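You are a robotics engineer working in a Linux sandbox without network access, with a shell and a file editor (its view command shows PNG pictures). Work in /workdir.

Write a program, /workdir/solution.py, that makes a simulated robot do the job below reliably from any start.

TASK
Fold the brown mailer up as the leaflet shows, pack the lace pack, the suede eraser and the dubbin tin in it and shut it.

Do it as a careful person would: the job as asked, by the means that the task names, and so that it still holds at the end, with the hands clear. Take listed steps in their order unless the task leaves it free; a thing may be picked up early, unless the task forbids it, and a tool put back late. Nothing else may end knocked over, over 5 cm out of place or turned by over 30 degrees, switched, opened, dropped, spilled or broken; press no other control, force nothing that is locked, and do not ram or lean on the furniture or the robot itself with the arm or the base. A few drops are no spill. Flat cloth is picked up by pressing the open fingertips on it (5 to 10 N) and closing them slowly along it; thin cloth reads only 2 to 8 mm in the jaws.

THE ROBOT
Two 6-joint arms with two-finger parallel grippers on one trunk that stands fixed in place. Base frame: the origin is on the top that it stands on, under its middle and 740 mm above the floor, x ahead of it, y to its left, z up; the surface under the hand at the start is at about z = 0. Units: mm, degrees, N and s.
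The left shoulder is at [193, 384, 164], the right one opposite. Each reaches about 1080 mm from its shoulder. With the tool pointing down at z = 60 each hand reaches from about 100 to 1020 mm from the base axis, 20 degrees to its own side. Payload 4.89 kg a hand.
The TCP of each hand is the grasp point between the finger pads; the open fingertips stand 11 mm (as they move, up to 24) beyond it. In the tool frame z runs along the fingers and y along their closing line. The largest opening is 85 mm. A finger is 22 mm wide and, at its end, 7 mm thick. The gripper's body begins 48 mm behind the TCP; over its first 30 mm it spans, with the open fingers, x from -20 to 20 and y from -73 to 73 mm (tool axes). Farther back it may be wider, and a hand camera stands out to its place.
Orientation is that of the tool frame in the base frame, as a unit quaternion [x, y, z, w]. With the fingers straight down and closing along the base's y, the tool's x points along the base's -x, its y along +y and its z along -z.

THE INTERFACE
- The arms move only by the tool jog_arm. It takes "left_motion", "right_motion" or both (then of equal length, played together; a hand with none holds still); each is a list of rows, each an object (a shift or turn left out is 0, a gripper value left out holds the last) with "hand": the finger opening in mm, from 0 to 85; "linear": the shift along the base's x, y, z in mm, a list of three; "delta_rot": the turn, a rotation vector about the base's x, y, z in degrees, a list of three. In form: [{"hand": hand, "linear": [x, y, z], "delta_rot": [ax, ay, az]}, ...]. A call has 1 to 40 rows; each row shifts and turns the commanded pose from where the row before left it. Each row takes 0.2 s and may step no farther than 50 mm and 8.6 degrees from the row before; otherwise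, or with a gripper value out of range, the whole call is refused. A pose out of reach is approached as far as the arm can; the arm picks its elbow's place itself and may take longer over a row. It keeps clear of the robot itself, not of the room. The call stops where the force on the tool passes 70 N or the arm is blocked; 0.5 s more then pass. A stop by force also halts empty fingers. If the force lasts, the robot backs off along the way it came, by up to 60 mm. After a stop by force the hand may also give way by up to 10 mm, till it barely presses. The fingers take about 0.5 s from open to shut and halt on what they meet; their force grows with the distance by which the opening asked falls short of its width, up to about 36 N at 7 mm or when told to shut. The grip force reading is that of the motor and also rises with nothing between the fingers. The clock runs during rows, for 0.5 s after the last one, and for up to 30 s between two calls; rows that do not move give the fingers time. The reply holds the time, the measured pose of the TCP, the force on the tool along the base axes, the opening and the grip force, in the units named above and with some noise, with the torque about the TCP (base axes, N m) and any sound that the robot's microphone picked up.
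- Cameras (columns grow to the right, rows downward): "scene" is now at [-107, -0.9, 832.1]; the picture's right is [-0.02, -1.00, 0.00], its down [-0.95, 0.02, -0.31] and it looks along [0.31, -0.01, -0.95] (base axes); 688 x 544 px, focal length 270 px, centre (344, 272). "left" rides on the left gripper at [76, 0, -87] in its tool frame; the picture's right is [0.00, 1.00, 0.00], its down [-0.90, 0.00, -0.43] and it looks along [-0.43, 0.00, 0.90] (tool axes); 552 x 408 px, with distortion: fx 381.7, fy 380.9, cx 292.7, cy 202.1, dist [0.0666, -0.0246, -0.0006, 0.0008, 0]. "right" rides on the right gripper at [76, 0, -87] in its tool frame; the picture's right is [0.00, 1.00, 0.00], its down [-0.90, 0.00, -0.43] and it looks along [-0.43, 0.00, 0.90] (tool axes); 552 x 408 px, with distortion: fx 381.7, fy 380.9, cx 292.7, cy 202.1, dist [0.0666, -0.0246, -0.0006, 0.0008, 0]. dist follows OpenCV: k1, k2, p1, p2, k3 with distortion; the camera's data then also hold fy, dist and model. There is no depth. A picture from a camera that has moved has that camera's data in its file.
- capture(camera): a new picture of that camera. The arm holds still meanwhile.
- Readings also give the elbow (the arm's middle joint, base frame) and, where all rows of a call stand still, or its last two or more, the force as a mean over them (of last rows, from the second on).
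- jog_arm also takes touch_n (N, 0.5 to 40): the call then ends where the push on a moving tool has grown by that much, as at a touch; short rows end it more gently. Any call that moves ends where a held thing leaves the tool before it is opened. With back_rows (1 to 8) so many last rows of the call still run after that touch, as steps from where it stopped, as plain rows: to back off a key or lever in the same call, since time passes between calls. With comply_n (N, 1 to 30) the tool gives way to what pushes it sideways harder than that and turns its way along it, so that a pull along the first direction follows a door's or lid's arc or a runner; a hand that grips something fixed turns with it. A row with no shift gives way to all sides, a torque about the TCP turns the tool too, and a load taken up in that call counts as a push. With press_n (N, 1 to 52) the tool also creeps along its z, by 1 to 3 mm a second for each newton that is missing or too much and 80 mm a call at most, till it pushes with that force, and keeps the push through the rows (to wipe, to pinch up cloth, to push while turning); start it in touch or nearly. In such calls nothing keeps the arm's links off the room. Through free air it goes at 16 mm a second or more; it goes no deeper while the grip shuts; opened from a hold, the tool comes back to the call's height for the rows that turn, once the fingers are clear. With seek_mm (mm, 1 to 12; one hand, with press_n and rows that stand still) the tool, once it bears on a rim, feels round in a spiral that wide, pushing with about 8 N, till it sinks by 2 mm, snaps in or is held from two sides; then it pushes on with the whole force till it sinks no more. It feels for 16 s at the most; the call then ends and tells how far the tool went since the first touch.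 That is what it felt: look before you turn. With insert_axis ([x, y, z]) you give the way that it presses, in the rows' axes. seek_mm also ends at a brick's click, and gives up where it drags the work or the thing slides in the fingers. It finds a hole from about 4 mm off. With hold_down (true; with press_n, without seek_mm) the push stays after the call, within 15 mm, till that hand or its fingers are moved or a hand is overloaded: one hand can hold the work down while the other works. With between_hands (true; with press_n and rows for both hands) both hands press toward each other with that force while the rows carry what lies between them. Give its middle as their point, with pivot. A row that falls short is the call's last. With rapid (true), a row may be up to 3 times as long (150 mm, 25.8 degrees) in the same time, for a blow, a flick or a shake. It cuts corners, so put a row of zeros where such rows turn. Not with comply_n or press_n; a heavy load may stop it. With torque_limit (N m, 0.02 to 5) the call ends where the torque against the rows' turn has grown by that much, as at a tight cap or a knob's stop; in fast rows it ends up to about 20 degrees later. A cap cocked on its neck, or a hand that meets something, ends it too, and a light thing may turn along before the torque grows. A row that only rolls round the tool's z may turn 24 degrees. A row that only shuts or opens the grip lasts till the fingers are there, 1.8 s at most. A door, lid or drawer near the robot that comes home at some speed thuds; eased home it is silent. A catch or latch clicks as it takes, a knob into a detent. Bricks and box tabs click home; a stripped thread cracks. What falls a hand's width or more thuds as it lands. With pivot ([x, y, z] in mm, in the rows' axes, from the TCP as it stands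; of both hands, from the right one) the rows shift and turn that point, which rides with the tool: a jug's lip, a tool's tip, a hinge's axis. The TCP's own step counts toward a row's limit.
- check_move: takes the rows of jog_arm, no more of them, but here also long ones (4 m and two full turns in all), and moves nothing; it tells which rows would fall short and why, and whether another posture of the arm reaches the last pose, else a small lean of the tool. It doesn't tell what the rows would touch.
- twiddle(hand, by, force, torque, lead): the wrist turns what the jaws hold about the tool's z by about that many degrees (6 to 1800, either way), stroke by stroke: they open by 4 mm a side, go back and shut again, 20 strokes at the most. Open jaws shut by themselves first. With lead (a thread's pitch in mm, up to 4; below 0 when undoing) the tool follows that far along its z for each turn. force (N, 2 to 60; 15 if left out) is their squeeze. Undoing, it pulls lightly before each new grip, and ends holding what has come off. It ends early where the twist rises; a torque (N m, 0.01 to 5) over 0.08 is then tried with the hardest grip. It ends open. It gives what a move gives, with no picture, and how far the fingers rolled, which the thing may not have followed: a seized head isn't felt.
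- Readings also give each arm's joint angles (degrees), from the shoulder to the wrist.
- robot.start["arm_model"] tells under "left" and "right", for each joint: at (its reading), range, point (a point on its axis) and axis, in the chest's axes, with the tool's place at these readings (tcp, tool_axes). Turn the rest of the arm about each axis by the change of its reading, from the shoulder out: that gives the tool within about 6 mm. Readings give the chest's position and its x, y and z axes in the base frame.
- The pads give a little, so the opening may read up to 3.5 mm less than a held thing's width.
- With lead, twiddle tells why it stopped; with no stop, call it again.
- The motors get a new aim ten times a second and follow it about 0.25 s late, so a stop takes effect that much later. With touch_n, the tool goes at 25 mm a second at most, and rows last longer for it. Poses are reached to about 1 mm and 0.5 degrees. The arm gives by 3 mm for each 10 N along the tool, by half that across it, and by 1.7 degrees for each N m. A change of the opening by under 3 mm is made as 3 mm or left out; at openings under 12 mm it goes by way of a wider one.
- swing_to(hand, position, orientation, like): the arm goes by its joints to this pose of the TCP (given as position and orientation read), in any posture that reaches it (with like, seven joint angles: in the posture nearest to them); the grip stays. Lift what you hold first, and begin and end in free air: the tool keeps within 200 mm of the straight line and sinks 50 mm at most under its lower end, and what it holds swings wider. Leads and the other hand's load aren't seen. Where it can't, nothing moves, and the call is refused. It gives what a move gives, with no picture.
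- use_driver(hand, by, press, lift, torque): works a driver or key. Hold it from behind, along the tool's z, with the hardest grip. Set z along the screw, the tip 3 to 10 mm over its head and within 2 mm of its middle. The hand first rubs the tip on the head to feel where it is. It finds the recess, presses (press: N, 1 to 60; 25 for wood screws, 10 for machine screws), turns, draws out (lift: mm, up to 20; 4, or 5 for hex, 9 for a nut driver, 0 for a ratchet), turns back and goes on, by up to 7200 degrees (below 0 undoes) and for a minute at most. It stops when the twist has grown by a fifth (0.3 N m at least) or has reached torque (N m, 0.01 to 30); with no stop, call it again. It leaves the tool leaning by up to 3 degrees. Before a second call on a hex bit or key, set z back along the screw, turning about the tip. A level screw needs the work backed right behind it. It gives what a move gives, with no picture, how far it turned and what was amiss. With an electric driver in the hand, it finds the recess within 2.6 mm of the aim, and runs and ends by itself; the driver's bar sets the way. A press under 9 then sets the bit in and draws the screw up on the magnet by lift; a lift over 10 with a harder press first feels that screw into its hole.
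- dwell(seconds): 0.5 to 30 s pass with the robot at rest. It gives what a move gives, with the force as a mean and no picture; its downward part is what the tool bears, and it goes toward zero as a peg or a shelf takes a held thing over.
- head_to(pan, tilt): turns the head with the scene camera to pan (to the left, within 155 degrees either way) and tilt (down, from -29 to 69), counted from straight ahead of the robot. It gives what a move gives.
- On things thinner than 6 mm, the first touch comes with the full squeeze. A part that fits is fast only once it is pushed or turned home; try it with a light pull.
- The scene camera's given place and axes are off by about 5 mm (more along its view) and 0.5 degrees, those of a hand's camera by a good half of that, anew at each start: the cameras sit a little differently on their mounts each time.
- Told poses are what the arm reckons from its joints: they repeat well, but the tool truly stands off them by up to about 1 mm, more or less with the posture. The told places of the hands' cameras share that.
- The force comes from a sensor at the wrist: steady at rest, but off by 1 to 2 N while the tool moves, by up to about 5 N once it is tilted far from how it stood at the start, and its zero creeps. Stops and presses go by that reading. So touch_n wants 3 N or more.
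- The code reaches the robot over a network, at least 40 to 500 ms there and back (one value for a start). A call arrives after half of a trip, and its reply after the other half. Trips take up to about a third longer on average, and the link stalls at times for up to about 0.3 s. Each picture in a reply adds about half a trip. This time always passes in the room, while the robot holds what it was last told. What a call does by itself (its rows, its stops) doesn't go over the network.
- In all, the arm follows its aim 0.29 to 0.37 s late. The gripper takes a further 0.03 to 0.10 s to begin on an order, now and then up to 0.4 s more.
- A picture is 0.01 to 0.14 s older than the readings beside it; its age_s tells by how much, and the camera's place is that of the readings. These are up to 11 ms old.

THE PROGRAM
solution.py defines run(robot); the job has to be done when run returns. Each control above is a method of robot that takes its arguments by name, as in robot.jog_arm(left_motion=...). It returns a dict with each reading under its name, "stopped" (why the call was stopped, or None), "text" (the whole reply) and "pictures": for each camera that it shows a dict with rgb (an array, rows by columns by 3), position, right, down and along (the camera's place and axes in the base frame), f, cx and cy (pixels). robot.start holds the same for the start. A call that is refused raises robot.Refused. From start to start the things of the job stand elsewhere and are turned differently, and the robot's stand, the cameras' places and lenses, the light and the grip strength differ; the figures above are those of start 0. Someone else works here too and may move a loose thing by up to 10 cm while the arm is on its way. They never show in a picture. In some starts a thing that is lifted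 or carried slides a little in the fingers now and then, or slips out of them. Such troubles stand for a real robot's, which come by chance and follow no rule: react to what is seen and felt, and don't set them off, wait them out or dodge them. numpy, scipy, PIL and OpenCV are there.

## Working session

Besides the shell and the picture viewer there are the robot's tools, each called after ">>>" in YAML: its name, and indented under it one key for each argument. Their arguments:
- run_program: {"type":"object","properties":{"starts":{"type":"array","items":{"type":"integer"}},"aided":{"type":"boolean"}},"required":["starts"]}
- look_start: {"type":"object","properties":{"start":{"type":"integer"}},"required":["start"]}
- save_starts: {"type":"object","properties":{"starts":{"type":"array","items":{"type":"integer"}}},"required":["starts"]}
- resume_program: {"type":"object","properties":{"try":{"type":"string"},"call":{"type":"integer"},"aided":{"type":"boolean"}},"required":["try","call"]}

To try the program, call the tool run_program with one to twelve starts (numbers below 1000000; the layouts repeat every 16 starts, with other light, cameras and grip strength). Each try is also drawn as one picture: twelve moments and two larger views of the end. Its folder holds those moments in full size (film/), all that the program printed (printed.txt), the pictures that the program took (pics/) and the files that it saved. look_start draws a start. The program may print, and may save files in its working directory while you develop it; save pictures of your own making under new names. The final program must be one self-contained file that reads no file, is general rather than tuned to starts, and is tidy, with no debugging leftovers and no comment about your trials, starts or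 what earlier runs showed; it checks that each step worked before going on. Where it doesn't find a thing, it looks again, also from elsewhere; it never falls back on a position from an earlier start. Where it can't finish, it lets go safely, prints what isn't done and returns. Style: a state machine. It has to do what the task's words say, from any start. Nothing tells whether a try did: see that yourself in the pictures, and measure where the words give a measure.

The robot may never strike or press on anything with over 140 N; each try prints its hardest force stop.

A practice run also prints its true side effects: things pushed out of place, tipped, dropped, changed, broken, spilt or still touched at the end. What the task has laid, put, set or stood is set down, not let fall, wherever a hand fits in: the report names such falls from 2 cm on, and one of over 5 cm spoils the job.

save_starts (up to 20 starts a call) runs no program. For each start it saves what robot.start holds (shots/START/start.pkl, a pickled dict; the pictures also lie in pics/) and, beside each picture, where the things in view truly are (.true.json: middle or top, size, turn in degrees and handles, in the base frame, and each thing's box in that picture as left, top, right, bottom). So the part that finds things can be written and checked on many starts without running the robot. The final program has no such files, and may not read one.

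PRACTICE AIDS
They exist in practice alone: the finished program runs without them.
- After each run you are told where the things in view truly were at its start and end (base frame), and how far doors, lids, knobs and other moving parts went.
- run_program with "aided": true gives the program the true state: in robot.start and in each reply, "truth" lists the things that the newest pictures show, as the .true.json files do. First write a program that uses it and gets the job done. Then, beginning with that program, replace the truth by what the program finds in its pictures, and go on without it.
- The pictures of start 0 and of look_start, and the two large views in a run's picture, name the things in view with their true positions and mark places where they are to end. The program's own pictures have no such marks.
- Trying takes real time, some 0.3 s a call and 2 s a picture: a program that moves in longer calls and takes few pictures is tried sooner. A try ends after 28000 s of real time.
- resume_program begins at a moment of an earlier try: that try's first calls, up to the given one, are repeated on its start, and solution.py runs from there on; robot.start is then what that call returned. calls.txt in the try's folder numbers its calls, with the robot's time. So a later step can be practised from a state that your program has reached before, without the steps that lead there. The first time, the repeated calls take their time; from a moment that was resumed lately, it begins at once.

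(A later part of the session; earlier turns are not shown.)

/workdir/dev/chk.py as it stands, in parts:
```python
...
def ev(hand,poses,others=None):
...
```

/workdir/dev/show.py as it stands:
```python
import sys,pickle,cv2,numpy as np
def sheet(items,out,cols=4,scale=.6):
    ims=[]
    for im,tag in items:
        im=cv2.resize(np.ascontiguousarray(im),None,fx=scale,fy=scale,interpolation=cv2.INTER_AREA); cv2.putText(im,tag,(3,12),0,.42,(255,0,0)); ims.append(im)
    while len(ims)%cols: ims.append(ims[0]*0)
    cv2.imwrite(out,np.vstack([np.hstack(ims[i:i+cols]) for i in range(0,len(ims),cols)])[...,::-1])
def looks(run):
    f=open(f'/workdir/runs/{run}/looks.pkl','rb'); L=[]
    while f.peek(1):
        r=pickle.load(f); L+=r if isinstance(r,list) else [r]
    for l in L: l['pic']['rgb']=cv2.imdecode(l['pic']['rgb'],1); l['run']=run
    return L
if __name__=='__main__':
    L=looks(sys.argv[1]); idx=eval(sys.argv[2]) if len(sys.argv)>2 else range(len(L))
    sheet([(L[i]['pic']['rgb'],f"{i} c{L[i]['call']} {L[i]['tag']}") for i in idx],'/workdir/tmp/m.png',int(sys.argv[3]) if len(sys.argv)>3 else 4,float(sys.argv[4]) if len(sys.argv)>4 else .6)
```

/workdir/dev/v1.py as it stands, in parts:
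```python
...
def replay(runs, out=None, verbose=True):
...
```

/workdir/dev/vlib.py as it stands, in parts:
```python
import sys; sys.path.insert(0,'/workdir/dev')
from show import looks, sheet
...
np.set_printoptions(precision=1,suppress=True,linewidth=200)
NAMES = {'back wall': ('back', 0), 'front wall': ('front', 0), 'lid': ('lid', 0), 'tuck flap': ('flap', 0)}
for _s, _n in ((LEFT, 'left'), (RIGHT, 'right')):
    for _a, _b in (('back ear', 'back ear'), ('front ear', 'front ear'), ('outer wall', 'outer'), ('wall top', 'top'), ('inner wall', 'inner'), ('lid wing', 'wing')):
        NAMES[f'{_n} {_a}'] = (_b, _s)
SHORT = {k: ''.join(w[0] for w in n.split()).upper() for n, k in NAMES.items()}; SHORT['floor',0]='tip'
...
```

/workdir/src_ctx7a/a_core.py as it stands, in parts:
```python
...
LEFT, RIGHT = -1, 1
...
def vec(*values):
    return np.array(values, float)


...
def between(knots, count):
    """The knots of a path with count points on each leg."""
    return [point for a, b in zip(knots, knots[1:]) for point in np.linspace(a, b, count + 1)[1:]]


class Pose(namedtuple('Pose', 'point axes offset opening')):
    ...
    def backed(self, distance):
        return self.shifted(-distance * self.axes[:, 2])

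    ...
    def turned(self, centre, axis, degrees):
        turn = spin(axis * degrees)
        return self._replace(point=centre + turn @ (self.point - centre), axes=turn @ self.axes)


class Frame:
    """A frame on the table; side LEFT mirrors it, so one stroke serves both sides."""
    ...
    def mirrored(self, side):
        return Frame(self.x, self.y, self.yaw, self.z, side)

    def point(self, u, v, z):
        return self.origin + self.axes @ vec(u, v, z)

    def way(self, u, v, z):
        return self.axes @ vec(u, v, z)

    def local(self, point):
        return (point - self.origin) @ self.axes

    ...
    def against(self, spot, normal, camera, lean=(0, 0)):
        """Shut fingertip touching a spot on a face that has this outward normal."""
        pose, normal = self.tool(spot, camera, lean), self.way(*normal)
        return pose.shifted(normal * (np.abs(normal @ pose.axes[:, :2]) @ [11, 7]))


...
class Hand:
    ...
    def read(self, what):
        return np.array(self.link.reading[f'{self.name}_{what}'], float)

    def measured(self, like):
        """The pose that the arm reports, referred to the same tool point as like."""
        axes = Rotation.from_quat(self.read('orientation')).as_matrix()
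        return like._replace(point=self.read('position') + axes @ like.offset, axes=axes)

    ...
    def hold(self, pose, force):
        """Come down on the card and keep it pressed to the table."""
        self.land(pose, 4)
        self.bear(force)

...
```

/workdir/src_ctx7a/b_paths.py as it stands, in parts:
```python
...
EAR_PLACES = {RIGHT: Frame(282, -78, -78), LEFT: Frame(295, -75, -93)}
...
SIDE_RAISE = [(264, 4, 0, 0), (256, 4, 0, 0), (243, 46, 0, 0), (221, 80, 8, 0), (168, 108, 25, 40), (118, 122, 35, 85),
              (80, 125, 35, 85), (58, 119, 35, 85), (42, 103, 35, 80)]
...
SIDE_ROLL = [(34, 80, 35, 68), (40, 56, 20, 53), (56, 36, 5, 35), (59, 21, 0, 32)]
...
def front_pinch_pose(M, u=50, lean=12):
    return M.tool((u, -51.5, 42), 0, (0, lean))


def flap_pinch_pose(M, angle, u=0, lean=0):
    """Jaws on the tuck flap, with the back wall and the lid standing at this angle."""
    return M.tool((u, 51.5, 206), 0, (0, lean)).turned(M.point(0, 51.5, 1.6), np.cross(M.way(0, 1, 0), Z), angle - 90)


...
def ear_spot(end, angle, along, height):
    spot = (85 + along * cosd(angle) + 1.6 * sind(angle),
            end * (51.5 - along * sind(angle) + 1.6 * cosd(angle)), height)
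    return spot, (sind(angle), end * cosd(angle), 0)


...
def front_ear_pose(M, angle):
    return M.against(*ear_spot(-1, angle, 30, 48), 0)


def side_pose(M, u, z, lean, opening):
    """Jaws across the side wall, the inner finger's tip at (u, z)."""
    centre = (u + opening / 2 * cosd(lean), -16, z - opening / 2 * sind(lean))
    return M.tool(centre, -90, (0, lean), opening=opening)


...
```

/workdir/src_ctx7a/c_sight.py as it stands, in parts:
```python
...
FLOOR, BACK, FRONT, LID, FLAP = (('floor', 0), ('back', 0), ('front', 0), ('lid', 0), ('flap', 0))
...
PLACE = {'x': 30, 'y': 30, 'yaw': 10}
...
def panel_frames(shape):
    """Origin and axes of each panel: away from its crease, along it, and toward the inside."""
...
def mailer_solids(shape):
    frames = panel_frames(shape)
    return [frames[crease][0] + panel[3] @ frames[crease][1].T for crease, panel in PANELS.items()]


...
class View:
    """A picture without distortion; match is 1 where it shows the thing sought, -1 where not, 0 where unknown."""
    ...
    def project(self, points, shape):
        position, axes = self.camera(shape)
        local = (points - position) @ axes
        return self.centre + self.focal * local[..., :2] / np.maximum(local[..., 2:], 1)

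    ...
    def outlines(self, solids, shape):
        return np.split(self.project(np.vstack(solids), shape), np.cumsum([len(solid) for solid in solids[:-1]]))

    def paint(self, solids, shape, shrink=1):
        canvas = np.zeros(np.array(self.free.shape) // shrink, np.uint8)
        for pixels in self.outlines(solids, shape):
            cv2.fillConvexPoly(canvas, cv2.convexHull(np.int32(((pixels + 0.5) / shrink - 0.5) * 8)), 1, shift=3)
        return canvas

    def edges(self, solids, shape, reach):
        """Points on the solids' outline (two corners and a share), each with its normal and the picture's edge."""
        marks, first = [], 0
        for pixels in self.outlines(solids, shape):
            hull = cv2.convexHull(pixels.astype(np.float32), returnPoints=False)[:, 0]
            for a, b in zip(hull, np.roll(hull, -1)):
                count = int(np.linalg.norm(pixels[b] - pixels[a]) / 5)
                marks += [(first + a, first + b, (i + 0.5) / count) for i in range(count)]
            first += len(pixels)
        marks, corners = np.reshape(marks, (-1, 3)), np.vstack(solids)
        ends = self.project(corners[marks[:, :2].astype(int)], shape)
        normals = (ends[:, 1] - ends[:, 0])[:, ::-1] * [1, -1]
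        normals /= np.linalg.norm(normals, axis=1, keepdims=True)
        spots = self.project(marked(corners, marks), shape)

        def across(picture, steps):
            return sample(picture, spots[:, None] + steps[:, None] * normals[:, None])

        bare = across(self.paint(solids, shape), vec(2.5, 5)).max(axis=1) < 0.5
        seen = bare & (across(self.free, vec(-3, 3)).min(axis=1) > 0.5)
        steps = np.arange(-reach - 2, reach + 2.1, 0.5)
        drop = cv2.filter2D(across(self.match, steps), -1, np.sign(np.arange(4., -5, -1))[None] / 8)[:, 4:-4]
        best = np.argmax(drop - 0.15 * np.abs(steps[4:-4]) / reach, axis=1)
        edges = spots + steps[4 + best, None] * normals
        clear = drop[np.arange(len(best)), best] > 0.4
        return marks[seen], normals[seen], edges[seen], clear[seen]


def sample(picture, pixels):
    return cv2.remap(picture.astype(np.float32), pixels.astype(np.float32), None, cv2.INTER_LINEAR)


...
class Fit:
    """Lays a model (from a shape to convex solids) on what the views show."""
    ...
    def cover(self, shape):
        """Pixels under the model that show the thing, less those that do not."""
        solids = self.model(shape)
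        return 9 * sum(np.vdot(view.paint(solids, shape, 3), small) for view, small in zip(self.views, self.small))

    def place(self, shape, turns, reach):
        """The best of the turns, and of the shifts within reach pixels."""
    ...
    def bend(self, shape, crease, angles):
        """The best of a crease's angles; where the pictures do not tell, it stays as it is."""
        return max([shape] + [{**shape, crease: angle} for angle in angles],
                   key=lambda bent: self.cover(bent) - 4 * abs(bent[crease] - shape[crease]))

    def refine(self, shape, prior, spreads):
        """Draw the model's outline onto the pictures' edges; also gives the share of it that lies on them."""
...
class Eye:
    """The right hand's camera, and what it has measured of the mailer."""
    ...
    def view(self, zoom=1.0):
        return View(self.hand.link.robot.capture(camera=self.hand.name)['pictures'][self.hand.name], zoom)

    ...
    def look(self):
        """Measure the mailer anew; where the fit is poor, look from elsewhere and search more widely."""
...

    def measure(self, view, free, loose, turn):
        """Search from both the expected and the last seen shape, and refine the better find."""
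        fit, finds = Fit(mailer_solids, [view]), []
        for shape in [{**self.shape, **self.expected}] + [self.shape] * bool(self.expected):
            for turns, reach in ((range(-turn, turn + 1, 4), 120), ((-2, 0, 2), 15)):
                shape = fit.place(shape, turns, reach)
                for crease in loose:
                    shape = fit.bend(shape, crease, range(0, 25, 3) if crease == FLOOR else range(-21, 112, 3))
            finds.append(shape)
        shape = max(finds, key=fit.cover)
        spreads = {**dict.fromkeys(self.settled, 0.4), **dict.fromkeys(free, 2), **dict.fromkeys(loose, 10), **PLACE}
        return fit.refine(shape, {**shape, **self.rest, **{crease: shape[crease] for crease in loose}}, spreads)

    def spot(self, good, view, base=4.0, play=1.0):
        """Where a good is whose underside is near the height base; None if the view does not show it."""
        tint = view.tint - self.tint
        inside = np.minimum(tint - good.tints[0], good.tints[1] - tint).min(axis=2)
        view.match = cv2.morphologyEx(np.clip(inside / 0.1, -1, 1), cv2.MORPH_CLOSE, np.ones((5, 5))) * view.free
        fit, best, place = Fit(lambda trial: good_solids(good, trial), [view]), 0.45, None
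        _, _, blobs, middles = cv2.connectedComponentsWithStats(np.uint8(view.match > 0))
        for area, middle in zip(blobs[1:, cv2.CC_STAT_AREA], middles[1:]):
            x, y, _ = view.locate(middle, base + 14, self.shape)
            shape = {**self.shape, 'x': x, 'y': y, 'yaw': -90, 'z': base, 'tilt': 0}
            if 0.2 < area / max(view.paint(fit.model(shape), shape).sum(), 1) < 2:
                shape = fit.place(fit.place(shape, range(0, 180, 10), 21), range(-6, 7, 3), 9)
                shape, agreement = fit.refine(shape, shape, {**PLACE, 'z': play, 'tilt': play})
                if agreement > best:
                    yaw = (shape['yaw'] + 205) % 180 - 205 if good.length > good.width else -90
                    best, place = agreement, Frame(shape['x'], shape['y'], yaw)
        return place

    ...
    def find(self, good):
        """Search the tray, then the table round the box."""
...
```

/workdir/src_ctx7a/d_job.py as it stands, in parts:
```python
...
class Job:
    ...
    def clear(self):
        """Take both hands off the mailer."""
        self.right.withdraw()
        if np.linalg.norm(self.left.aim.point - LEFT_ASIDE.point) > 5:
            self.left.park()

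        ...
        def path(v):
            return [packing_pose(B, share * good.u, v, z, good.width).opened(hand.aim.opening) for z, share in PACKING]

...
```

```bash
cd /workdir; cat dev/vlib.py; cat > dev/v6.py <<'E'
"""offline replay of logged looks (new format): from v6 import *; replay(l) -> eye"""
import sys; sys.path.insert(0,'/workdir/dev')
for f in ('a_core','b_paths','c_sight'): exec(open(f'/workdir/src/{f}.py').read())
from show import looks,sheet
import copy,glob,os
NAMES = {'back wall': BACK, 'front wall': FRONT, 'lid': LID, 'tuck flap': FLAP}
for _s, _n in ((LEFT, 'left'), (RIGHT, 'right')):
    for _a, _b in (('back ear', 'back ear'), ('front ear', 'front ear'), ('outer wall', 'outer'), ('wall top', 'top'), ('inner wall', 'inner'), ('lid wing', 'wing')):
        NAMES[f'{_n} {_a}'] = (_b, _s)
SHORT = {k: ''.join(w[0] for w in n.split()).upper() for n, k in NAMES.items()}
class Stub:
    def reach(self,*a): pass
def eye_of(l):
    e=Eye(Stub())
    for k,v in copy.deepcopy(l['eye']).items(): setattr(e,k,v)
    e.view=lambda zoom=1.0: View(l['pic'],zoom)
    return e
def truth(l): return {k:l['seen'][n]['now'] for n,k in NAMES.items() if n in l['seen'] and l['seen'][n]['call']==l['call']}
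def mailer_looks(run):
    L=looks(run); out=[]
    for l in L:
        if l['eye']['found'] and l['zoom']==1 and l['pic']['position'][2]>420 and abs(l['pic']['along'][2])>.9: out.append(l)
    return out
def overlay(view,shape,base=None):
    im=np.clip(view.rgb*1.4,0,255).astype(np.uint8) if base is None else base
    for p in view.outlines(mailer_solids(shape),shape): cv2.polylines(im,[cv2.convexHull(np.int32(p*8))],True,(0,255,255),1,shift=3)
    return im
E
cat > tmp/s3.py <<'E'
exec(open('/workdir/dev/v6.py').read())
items=[]
for run,c in (('056_start140',147),('056_start138',157),('056_start131',119),('056_start135',134)):
    l=[l for l in looks(run) if l['call']==c][0]; e=eye_of(l); e0=eye_of(l); e.look(); v=e.overview
    fit=Fit(mailer_solids,[v]); t=l['seen']['brown mailer']
    print(run,round(e.shape[FRONT]),truth(l)[FRONT],[(a,round(fit.cover({**e.shape,FRONT:a})-fit.cover({**e.shape,FRONT:0}))) for a in range(0,45,5)])
    items+=[(overlay(v,e.shape),run),(overlay(v,{**e.shape,FRONT:25},np.dstack([np.uint8(127+127*v.match)]*3)),'')]
sheet([(i[20:260,100:470],t) for i,t in items],'/workdir/tmp/m.png',4,1.1)
E
python3 tmp/s3.py
```

```text
import sys; sys.path.insert(0,'/workdir/dev')
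from show import looks, sheet
exec(''.join(open(f'/workdir/src/{n}.py').read() for n in ('a_core','b_paths','c_sight')))
import time
np.set_printoptions(precision=1,suppress=True,linewidth=200)
NAMES = {'back wall': ('back', 0), 'front wall': ('front', 0), 'lid': ('lid', 0), 'tuck flap': ('flap', 0)}
for _s, _n in ((LEFT, 'left'), (RIGHT, 'right')):
    for _a, _b in (('back ear', 'back ear'), ('front ear', 'front ear'), ('outer wall', 'outer'), ('wall top', 'top'), ('inner wall', 'inner'), ('lid wing', 'wing')):
        NAMES[f'{_n} {_a}'] = (_b, _s)
SHORT = {k: ''.join(w[0] for w in n.split()).upper() for n, k in NAMES.items()}; SHORT['floor',0]='tip'
def truth(l):
    s=l['seen']; m=s['brown mailer']; sh={k:0. for k in list(PANELS)+list(MOUNT)}
    t=m['tilt']; a=np.radians(m['yaw']+90); d=51.5*(1-cosd(t))
    sh.update(x=m['centre'][0]-d*np.cos(a),y=m['centre'][1]-d*np.sin(a),yaw=m['yaw']); sh[FLOOR]=t
    for n,k in NAMES.items():
        if n in s: sh[k]=s[n]['now']
    return sh
def overlay(view,solids,shape,zoom=1):
    im=np.clip(view.rgb,0,255).astype(np.uint8); im=cv2.resize(im,None,fx=zoom,fy=zoom,interpolation=cv2.INTER_CUBIC)
    for p in view.outlines(solids,shape):
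        cv2.polylines(im,[cv2.convexHull(np.int32(((p+.5)*zoom-.5)*8))],True,(255,0,0),1,cv2.LINE_AA,3)
    return im
056_start140 3 24.9 [(0, 0), (5, -269), (10, -370), (15, -523), (20, -400), (25, -65), (30, -80), (35, -112), (40, -605)]
056_start138 1 26.5 [(0, 0), (5, -197), (10, -311), (15, -277), (20, -300), (25, -163), (30, 133), (35, 141), (40, -218)]
056_start131 6 22.9 [(0, 0), (5, -114), (10, -295), (15, -334), (20, -314), (25, -89), (30, -163), (35, -253), (40, -657)]
056_start135 21 24.3 [(0, 0), (5, -100), (10, -134), (15, -109), (20, -141), (25, -37), (30, 4), (35, -197), (40, -671)]
```

View /workdir/tmp/m.png

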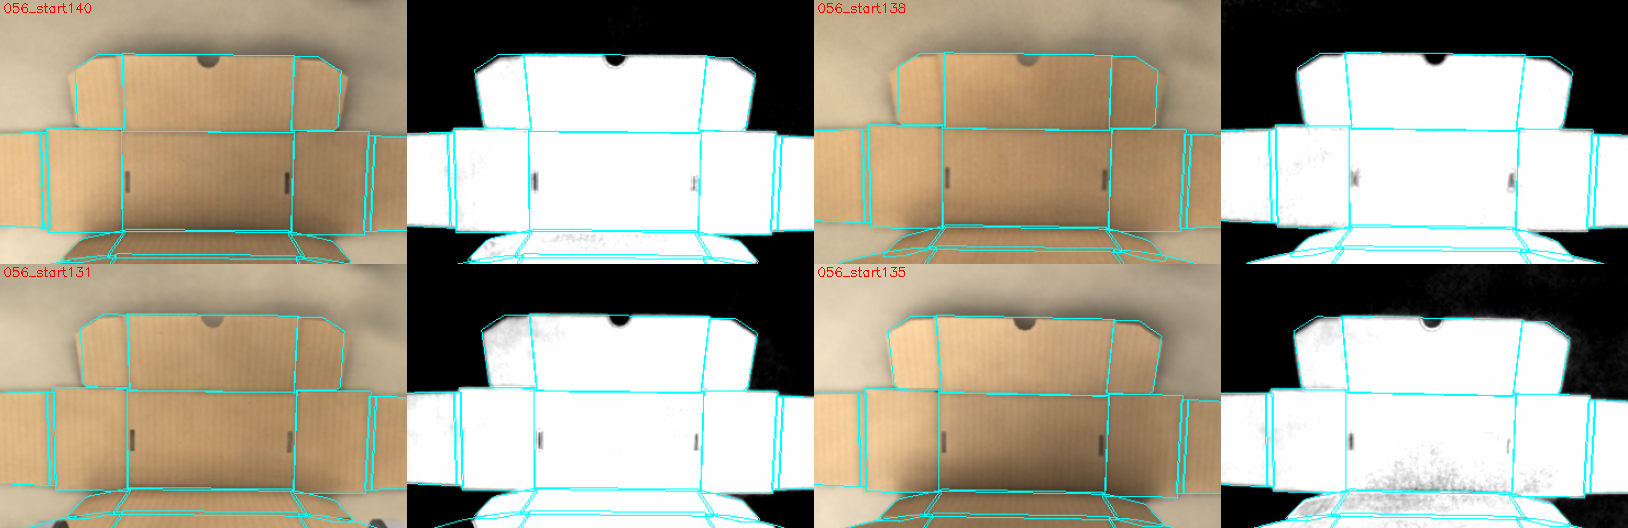

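```bash
cd /workdir; python3 - <<'E'
p='/workdir/src/c_sight.py'; s=open(p).read()
old=s[s.index('    def measure(self, view, free, loose, turn):'):s.index('    def spot(self, good')]
new='''    def measure(self, view, free, loose, turn):
        """Search from both the expected and the last seen shape, and take the find that agrees better."""
        fit, finds = Fit(mailer_solids, [view]), []
        spreads = {**dict.fromkeys(self.settled, 0.4), **dict.fromkeys(free, 2), **dict.fromkeys(loose, 10), **PLACE}
        for shape in [{**self.shape, **self.expected}] + [self.shape] * bool(self.expected):
            for turns, reach in ((range(-turn, turn + 1, 4), 120), ((-2, 0, 2), 15)):
                shape = fit.place(shape, turns, reach)
                for crease in loose:
                    shape = fit.bend(shape, crease, range(0, 25, 3) if crease == FLOOR else range(-21, 112, 3))
            prior = {**shape, **self.rest, **{crease: shape[crease] for crease in loose}}
            finds.append(fit.refine(shape, prior, spreads))
        return max(finds, key=lambda find: find[1])

'''
s=s.replace(old,new); open(p,'w').write(s)
E
cat > dev/v7.py <<'E'
exec(open('/workdir/dev/v6.py').read())
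import time
AG=[0]; _m=Eye.measure
def measure(self,*a):
    r=_m(self,*a); AG[0]=r[1]; return r
Eye.measure=measure
for run in sys.argv[1:]:
    T=[]
    for l in mailer_looks(run):
        if l['tag'].startswith(('pack','set the goods')) and not l['eye']['expected'] and '-a' not in os.environ.get('V',''): continue
        e=eye_of(l); t0=time.time(); e0=dict(e.shape)
        try: e.look()
        except Failed as f: print(run[-3:],l['call'],l['tag'],'FAILED'); continue
        T.append(time.time()-t0); s=e.shape; tr=truth(l); m=l['seen'].get('brown mailer')
        bad=[f"{SHORT[k]}={s[k]:.0f}/{v:.0f}" for k,v in tr.items() if abs(s[k]-v)>5 and k not in e.settled and k!=LID]
        d=m and m['call']==l['call'] and vec(s['x']-m['centre'][0],s['y']-m['centre'][1],s['yaw']-m['yaw'])
        if d is not None and d is not False and abs(d).max()>2.6: bad.append(str(d.round(1)))
        if bad or AG[0]<.75: print(run[-3:],l['call'],l['tag'],f'ag{AG[0]:.2f}',*bad)
    print(run,'time',np.round([np.mean(T),np.max(T)],1))
E
(python3 dev/v7.py 056_start130 056_start131 056_start135 056_start137 > tmp/o1.txt &  python3 dev/v7.py 056_start138 056_start140 056_start142 056_start143 > tmp/o2.txt; wait); cat tmp/o1.txt tmp/o2.txt
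```

```text
130 221 fold the right ears in ag0.94 RFE=98/90
130 241 fold the left ears in ag0.95 LFE=108/90 RFE=98/90
130 253 start the left wall ag0.94 LFE=108/90 RFE=98/82
130 262 start the left wall ag0.90 LFE=108/89 RFE=98/82
056_start130 time [0.3 0.5]
131 268 start the right wall ag0.93 [ 2.6  1.4 -0.1]
056_start131 time [0.3 0.5]
135 42 make room round the mailer ag0.88 [-4.9  1.8 -1. ]
135 49 make room round the mailer ag0.88 [-4.1  0.5 -0.7]
135 64 make room round the mailer ag0.91 [-4.4  0.8 -0.1]
135 176 fold the right ears in ag0.97 RFE=97/90
135 195 fold the left ears in ag0.90 LFE=104/90 RFE=97/90
135 204 start the left wall ag0.92 LFE=104/89
056_start135 time [0.3 0.5]
137 198 fold the right ears in ag0.91 RFE=111/90
137 217 fold the left ears in ag0.91 LFE=105/90 RFE=111/89
137 226 start the left wall ag0.95 RFE=111/89
056_start137 time [0.3 0.5]
138 34 lift the lid off the table ag0.74
138 157 raise the front wall ag0.90 FW=1/26
138 198 fold the front wall ag0.96 LFE=15/-22
138 219 fold the right ears in ag0.90 LFE=16/-22 RFE=109/90
138 238 fold the left ears in ag0.97 LFE=110/91 RFE=109/90
138 248 start the left wall ag0.95 LFE=110/90
056_start138 time [0.3 0.5]
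140 45 make room round the mailer ag0.90 [-3.9  3.1 -0.8]
140 52 make room round the mailer ag0.92 [-4.1  2.3 -0.8]
140 67 make room round the mailer ag0.91 [-3.3  1.1 -0.1]
140 74 make room round the mailer ag0.90 [-3.4  1.1 -0.7]
140 147 raise the front wall ag0.91 FW=3/25
140 208 fold the right ears in ag0.92 RLW=2/12
140 226 fold the left ears in ag0.94 RLW=1/12
140 236 start the left wall ag0.90 RLW=1/12
140 322 lock the right wall ag0.79 RLW=-0/89
140 332 set the box ready ag0.77 RLW=-0/89
140 421 fold the left wing ag0.75 RLW=0/89
056_start140 time [0.3 0.5]
142 220 fold the right ears in ag0.92 RLW=2/10
142 239 fold the left ears in ag0.91 RLW=2/10
142 249 start the left wall ag0.94 RLW=2/10
142 335 lock the right wall ag0.76 RLW=0/89
142 346 set the box ready ag0.74 RLW=0/89
142 433 fold the left wing ag0.69 RLW=0/88
056_start142 time [0.3 0.5]
143 276 lock the left wall ag0.95 LBE=66/90 LWT=87/70 LIW=90/109
056_start143 time [0.3 0.5]
```

```bash
cd /workdir; python3 - <<'E'
import cv2,numpy as np
rng=np.random.default_rng(0)
for er in (0,1):
    A=[];C=[]
    for i in range(2000):
        c=rng.uniform(20,21,2); a=rng.uniform(0,6.28) if i%2 else rng.normal(0,.05); R=np.array([[np.cos(a),-np.sin(a)],[np.sin(a),np.cos(a)]])
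        P=np.array([(-10,-10),(10,-10),(10,10),(-10,10)])*rng.uniform(.95,1.05)@R+c
        im=np.zeros((45,45),np.uint8); cv2.fillConvexPoly(im,np.int32((P-.5*er)*8+.5),1,shift=3)
        if er: im=cv2.erode(im,np.ones((2,2)))
        A.append(im.sum()-cv2.contourArea(np.float32(P))); C.append(np.argwhere(im).mean(0)[::-1]-c)
    print(er,np.mean(A[::2])/80,np.mean(A[1::2])/80,np.mean(C,0))
E
cat > tmp/s3.py <<'E'
exec(open('/workdir/dev/v6.py').read())
_r=Fit.refine
def refine(self,shape,*a):
    r=_r(self,shape,*a); print('   ',shape[FRONT],round(shape['x'],1),'->',round(r[0][FRONT],1),round(r[0]['x'],1),round(r[1],2)); return r
Fit.refine=refine
for run,c in (('056_start140',147),('056_start138',157),('056_start131',119),('056_start135',134),('056_start138',135)):
    l=[l for l in looks(run) if l['call']==c][0]; e=eye_of(l); print(run); e.look()
E
python3 tmp/s3.py
```

```text
0 0.5169180639060919 0.49061341328560637 [0.01564316 0.01859853]
1 -0.017552086844185175 -0.15582920781680182 [0.00825578 0.01576176]
056_start140
    0 275.6 -> 3.3 275.4 0.9
    -1.0002464837073428 275.7 -> 2.9 275.5 0.91
056_start138
    0 281.2 -> 0.7 280.4 0.9
    0 281.2 -> 0.6 280.4 0.9
056_start131
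    18 279.3 -> 22.6 276.0 0.86
    -0.9674683620546922 276.5 -> 6.2 276.1 0.84
056_start135
    18 279.8 -> 23.0 276.0 0.94
    -0.3632830917922016 276.9 -> 21.1 276.2 0.97
056_start138
    -6 277.7 -> -1.6 277.4 0.96
    -6 277.8 -> -1.6 277.5 0.96
```

```bash
cd /workdir; python3 - <<'E'
p='/workdir/src/c_sight.py'; s=open(p).read()
old=s[s.index('    def paint(self'):s.index('    def edges(self')]
new='''    def paint(self, solids, shape, shrink=1):
        """The solids' silhouette; filling makes it a pixel too wide, which the erosion takes off."""
        canvas = np.zeros(np.array(self.free.shape) // shrink, np.uint8)
        for pixels in self.outlines(solids, shape):
            cv2.fillConvexPoly(canvas, cv2.convexHull(np.int32(((pixels + 0.5) / shrink - 1) * 8)), 1, shift=3)
        return cv2.erode(canvas, np.ones((2, 2)))

'''
s=s.replace(old,new); open(p,'w').write(s)
E
python3 tmp/s3.py; (python3 dev/v7.py 056_start130 056_start131 056_start135 056_start137 053_start118 > tmp/o1.txt &  python3 dev/v7.py 056_start138 056_start140 056_start142 056_start143 055_start118 > tmp/o2.txt; wait); cat tmp/o1.txt tmp/o2.txt | grep -v -E 'FE=(9|10|11)[0-9]?/[89]|RLW=[012]/1'
```

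```text
056_start140
    27 275.7 -> 25.3 275.4 0.93
    15 276.5 -> 25.0 275.4 0.93
056_start138
    27 281.2 -> 28.2 280.4 0.94
    27 281.2 -> 28.2 280.4 0.94
056_start131
    25 276.5 -> 22.8 276.0 0.86
    21 276.5 -> 22.7 276.0 0.85
056_start135
    18 278.9 -> 23.2 276.0 0.94
    21 276.0 -> 23.3 276.0 0.94
056_start138
    0 277.8 -> -1.2 277.5 0.96
    -0.9792076583757476 277.8 -> -1.2 277.5 0.95
130 501 shut the lid ag1.00 TF=48/88 LLW=62/90
056_start130 time [0.3 0.5]
056_start131 time [0.3 0.5]
135 42 make room round the mailer ag0.89 [-4.9  1.8 -1. ]
135 49 make room round the mailer ag0.88 [-4.1  0.5 -0.7]
135 64 make room round the mailer ag0.90 [-4.4  0.7 -0.1]
056_start135 time [0.3 0.5]
056_start137 time [0.3 0.5]
118 64 make room round the mailer ag0.82 [-2.8  0.3 -0.8]
053_start118 time [0.3 0.4]
138 34 lift the lid off the table ag0.72
138 198 fold the front wall ag0.95 LFE=15/-22
056_start138 time [0.3 0.5]
140 45 make room round the mailer ag0.90 [-3.9  3.2 -0.8]
140 52 make room round the mailer ag0.90 [-4.1  2.3 -0.8]
140 67 make room round the mailer ag0.90 [-3.3  1.2 -0.1]
140 74 make room round the mailer ag0.90 [-3.4  1.1 -0.7]
140 322 lock the right wall ag0.78 RLW=-0/89
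140 332 set the box ready ag0.77 RLW=-0/89
140 421 fold the left wing ag0.74 RLW=0/89
140 480 shut the lid ag1.00 TF=94/88
056_start140 time [0.3 0.5]
142 335 lock the right wall ag0.75 RLW=0/89
142 346 set the box ready ag0.74 RLW=0/89
142 433 fold the left wing ag0.69 RLW=0/88
056_start142 time [0.3 0.5]
143 276 lock the left wall ag0.94 LBE=66/90 LWT=86/70 LIW=90/109
056_start143 time [0.3 0.5]
055_start118 time [0.2 0.4]
```

```bash
cd /workdir; cat > tmp/c1.py <<'E'
exec(open('/workdir/dev/chk.py').read())
def mk(cam_end,al0,h):
    def P(M,angle,along=None):
        return M.against(*ear_spot(1, angle, along or np.interp(angle,[20,70],[al0,33]), h), np.interp(angle,[50,110],[-5,cam_end]), (-5, 45))
    return P
for name,P in (('old',back_ear_pose),('new',mk(-18,39,16)),('new2',mk(-25,39,16))):
  for side in (RIGHT,):
    B=EAR_PLACES[side]; M=B.mirrored(side)
    for BW in (62,72,84):
        o=[]
        for a in (-20,0,20,50,90,110,135):
            ang=dict(B=BW,F=90,LBE=-13,LFE=-18,RFE=-18,RBE=a); p=P(M,a)
            c=[x for x in geo.clear(B.local(p.tcp),B.axes.T@p.axes,0,ang,skip=('RBE',))]
            o.append(f"{a}:"+','.join(f"{x[1]}{x[0]:.0f}{x[2][:3]}" for x in c[:2]))
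        print(name,BW,*o)
P=mk(-18,39,16)
for side,hand in ((RIGHT,'right'),(LEFT,'left')):
  for B in ([EAR_PLACES[side]] if side==RIGHT else [EAR_PLACES[LEFT],Frame(295,-90,-93),Frame(295,-100,-93),Frame(290,-95,-90)]):
    M=B.mirrored(side); oh='left' if side==RIGHT else 'right'; hold=front_pinch_pose(B.mirrored(-side))
    ps=[P(M,a) for a in (-20,30,90,135)]
    print(hand,B.x,B.y,ev(hand,ps+[front_ear_pose(M,a) for a in (-45,90,168)],hold),'| holder',ev(oh,[hold]), [ (p.tcp+p.axes@vec(100,0,-80)).round() for p in ps[:2]])
    if side==LEFT:
        crease, axis = M.point(88, 0, 1.6), np.cross(Z, M.way(1, 0, 0))
        print('    roll',ev(oh,[hold.turned(crease,axis,a) for a in (20,40,60)]),'side',ev(hand,[side_pose(M,*k) for k in SIDE_RAISE+SIDE_ROLL],flap_pinch_pose(B,90,35,8)),'flap',ev(oh,[flap_pinch_pose(B,a,35,8).backed(b) for a in (68,90) for b in (0,60)]))
E
python3 tmp/c1.py
```

```text
old 62 -20:RO13fin,RI19cam 0:RO5fin,table19cam 20:RO5fin,table19cam 50:RO5fin,table19cam 90:RO5fin,floor14fin 110:RO5fin,floor6fin 135:floor5fin,RO11fin
old 72 -20:RW8lam,RO13fin 0:RO5fin,table19cam 20:RO5fin,table19cam 50:RO5fin,table19cam 90:RO5fin,floor14fin 110:RO5fin,floor6fin 135:floor5fin,RW6lin
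old 84 -20:RW5lam,RO13fin 0:RO5fin,RW12lam 20:RO5fin,RW14lam 50:RO5fin,table19cam 90:RO5fin,floor14fin 110:RO5fin,floor6fin 135:RW4pal,floor5fin
new 62 -20:RO14fin,table19cam 0:RO5fin,table19cam 20:RO5fin,table19cam 50:RO5fin,table19cam 90:RO4fin,RI14cam 110:RO4fin,floor6fin 135:floor4fin,RO9fin
new 72 -20:RW12lam,RO14fin 0:RO5fin,table19cam 20:RO5fin,table19cam 50:RO5fin,table19cam 90:RO4fin,RI14cam 110:RO4fin,floor6fin 135:floor4fin,RO9fin
new 84 -20:RW9lam,RO14fin 0:RO5fin,RW17lam 20:RO5fin,table19cam 50:RO5fin,table19cam 90:RO4fin,RI14cam 110:RO4fin,floor6fin 135:floor4fin,RO9fin
new2 62 -20:RO14fin,table19cam 0:RO5fin,table19cam 20:RO5fin,table19cam 50:RO5fin,table19cam 90:RO4fin,floor14fin 110:RO4fin,floor6fin 135:floor4fin,RO8fin
new2 72 -20:RW12lam,RO14fin 0:RO5fin,table19cam 20:RO5fin,table19cam 50:RO5fin,table19cam 90:RO4fin,floor14fin 110:RO4fin,floor6fin 135:floor4fin,RO8fin
new2 84 -20:RW9lam,RO14fin 0:RO5fin,RW17lam 20:RO5fin,table19cam 50:RO5fin,table19cam 90:RO4fin,floor14fin 110:RO4fin,floor6fin 135:floor4fin,RW7lam
right 282 -78 el155 s54 lf22 p188 o20 | holder el132 s84 lf193 p93 [array([ 398., -321.,   19.]), array([ 367., -333.,   19.])]
left 295 -75 el151 s70 lf33 p91 o17 | holder el150 s83 lf177 p163 [array([371., 183.,  19.]), array([339., 190.,  19.])]
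    roll el131 s74 lf198 p135 side el149 s76 lf121 p120 o58 flap el121 s82 lf82 p182
left 295 -90 el149 s70 lf27 p89 o17 | holder el152 s77 lf177 p174 [array([371., 168.,  19.]), array([339., 175.,  19.])]
    roll el133 s73 lf200 p137 side el148 s76 lf120 p121 o58 flap el122 s82 lf82 p181
left 295 -100 el148 s70 lf23 p88 o17 | holder el153 s71 lf177 p181 [array([371., 158.,  19.]), array([339., 165.,  19.])]
    roll el134 s72 lf201 p139 side el148 s76 lf121 p121 o58 flap el123 s82 lf82 p181
left 290 -95 el151 s67 lf39 p78 o17 | holder el152 s73 lf177 p180 [array([353., 166.,  19.]), array([320., 172.,  19.])]
    roll el134 s70 lf205 p129 side el150 s77 lf139 p112 o58 flap el123 s83 lf83 p181
```

```bash
cd /workdir; cat > tmp/s4.py <<'E'
exec(open('/workdir/dev/v6.py').read())
rim = np.array(between([vec(4, 74.5, 0), vec(24, 74.5, 0), vec(46, 62, 0)], 10))
def prof(view,shape,ear,offs):
    out=[]
    for angle in range(15,120):
        origin, axes = panel_frames({**shape, ear: angle})[ear]
        out.append(sample(view.brightness, view.project(origin + np.stack([rim+o*Z for o in offs]) @ axes.T, shape)))
    return np.array(out)
R={}
for run in ['053_start118','055_start118']+[f'056_start{n}' for n in (130,131,135,137,138,140,142,143)]:
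    for l in mailer_looks(run):
        ears=[k for k,v in l['eye']['expected'].items() if isinstance(k,tuple) and 'ear' in k[0] and v>20]
        if not ears: continue
        e=eye_of(l); e.look(); v=e.overview
        for ear in ears:
            P=prof(v,e.shape,ear,(0,-3.5,3.5)); on,o,i=P[:,0],P[:,1],P[:,2]
            S={'old':(o-on).mean(1),'mean':(o+i-2*on).mean(1),'min':np.minimum((o-on).mean(1),(i-on).mean(1)),'flute':np.abs(np.diff(on,axis=1)).mean(1)-np.abs(np.diff(o,axis=1)).mean(1)}
            S['mix']=S['min']+S['flute']; S['mix2']=S['mean']/2+S['flute']
            t=truth(l).get(ear, 90 if 'front' in ear[0] else 63 if 'tuck' not in l['tag'] else 85)
            for k,s in S.items(): R.setdefault((k,ear[0]),[]).append(round(15+s.argmax()-t))
for k in sorted(R): print(k,R[k])
E
python3 tmp/s4.py
```

```text
('flute', 'back ear') [0, 0, -1, 0, 2, -1, 1, 0, -2, 1, 2, 0, 0, 1, -2, 1, 1, -1, 0, 0, -1, -1, 0, -2, 1, 2, -1]
('flute', 'front ear') [0, 0, 0, 1, 1, 0, -1, 0, 0, 0, 0, 0, -1, 0, 1, 0, 1, 1]
('mean', 'back ear') [0, 1, 0, 3, 5, 0, 2, 1, -1, 2, 3, 0, 1, 2, -1, 2, 2, 1, 0, 1, 0, -1, 0, -2, 2, 3, 1]
('mean', 'front ear') [19, 1, 29, 1, 1, 1, 16, 0, 0, 30, 0, 28, 0, 0, 1, 0, 27, 1]
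('min', 'back ear') [0, 1, 34, 55, 49, 34, 1, 1, 33, 51, 51, 34, 1, 44, 34, 51, 55, 34, 55, 51, 32, -1, 0, -2, 51, 45, 34]
('min', 'front ear') [-74, -72, -68, -52, -54, -54, 29, -54, -72, -52, -73, -60, -70, -60, 0, -33, -75, -52]
('mix', 'back ear') [0, 1, -1, 55, 48, 34, 1, 1, -2, 51, 48, 34, 1, 44, -2, 2, 54, 34, 0, 1, 0, -1, 0, -2, 51, 45, 34]
('mix', 'front ear') [-73, -60, -68, 1, 1, 0, -67, 0, -72, -58, -74, -60, -70, 0, 1, 0, -75, 1]
('mix2', 'back ear') [0, 1, -1, 2, 3, 0, 1, 1, -2, 2, 3, 0, 1, 2, -1, 1, 1, 0, 0, 1, 0, -1, 0, -2, 2, 3, 0]
('mix2', 'front ear') [0, 1, 0, 1, 1, 0, -1, 0, 0, 0, 0, 1, 0, 0, 1, 0, 0, 1]
('old', 'back ear') [0, 1, 0, 2, 4, 0, 2, 1, -1, 2, 3, 0, 1, 2, -1, 2, 2, 1, 0, 1, 0, -1, 0, -2, 2, 3, 1]
('old', 'front ear') [1, 2, 8, 18, 1, 1, 7, 14, 22, 16, 19, 19, 0, 0, 1, 1, 1, 1]
```

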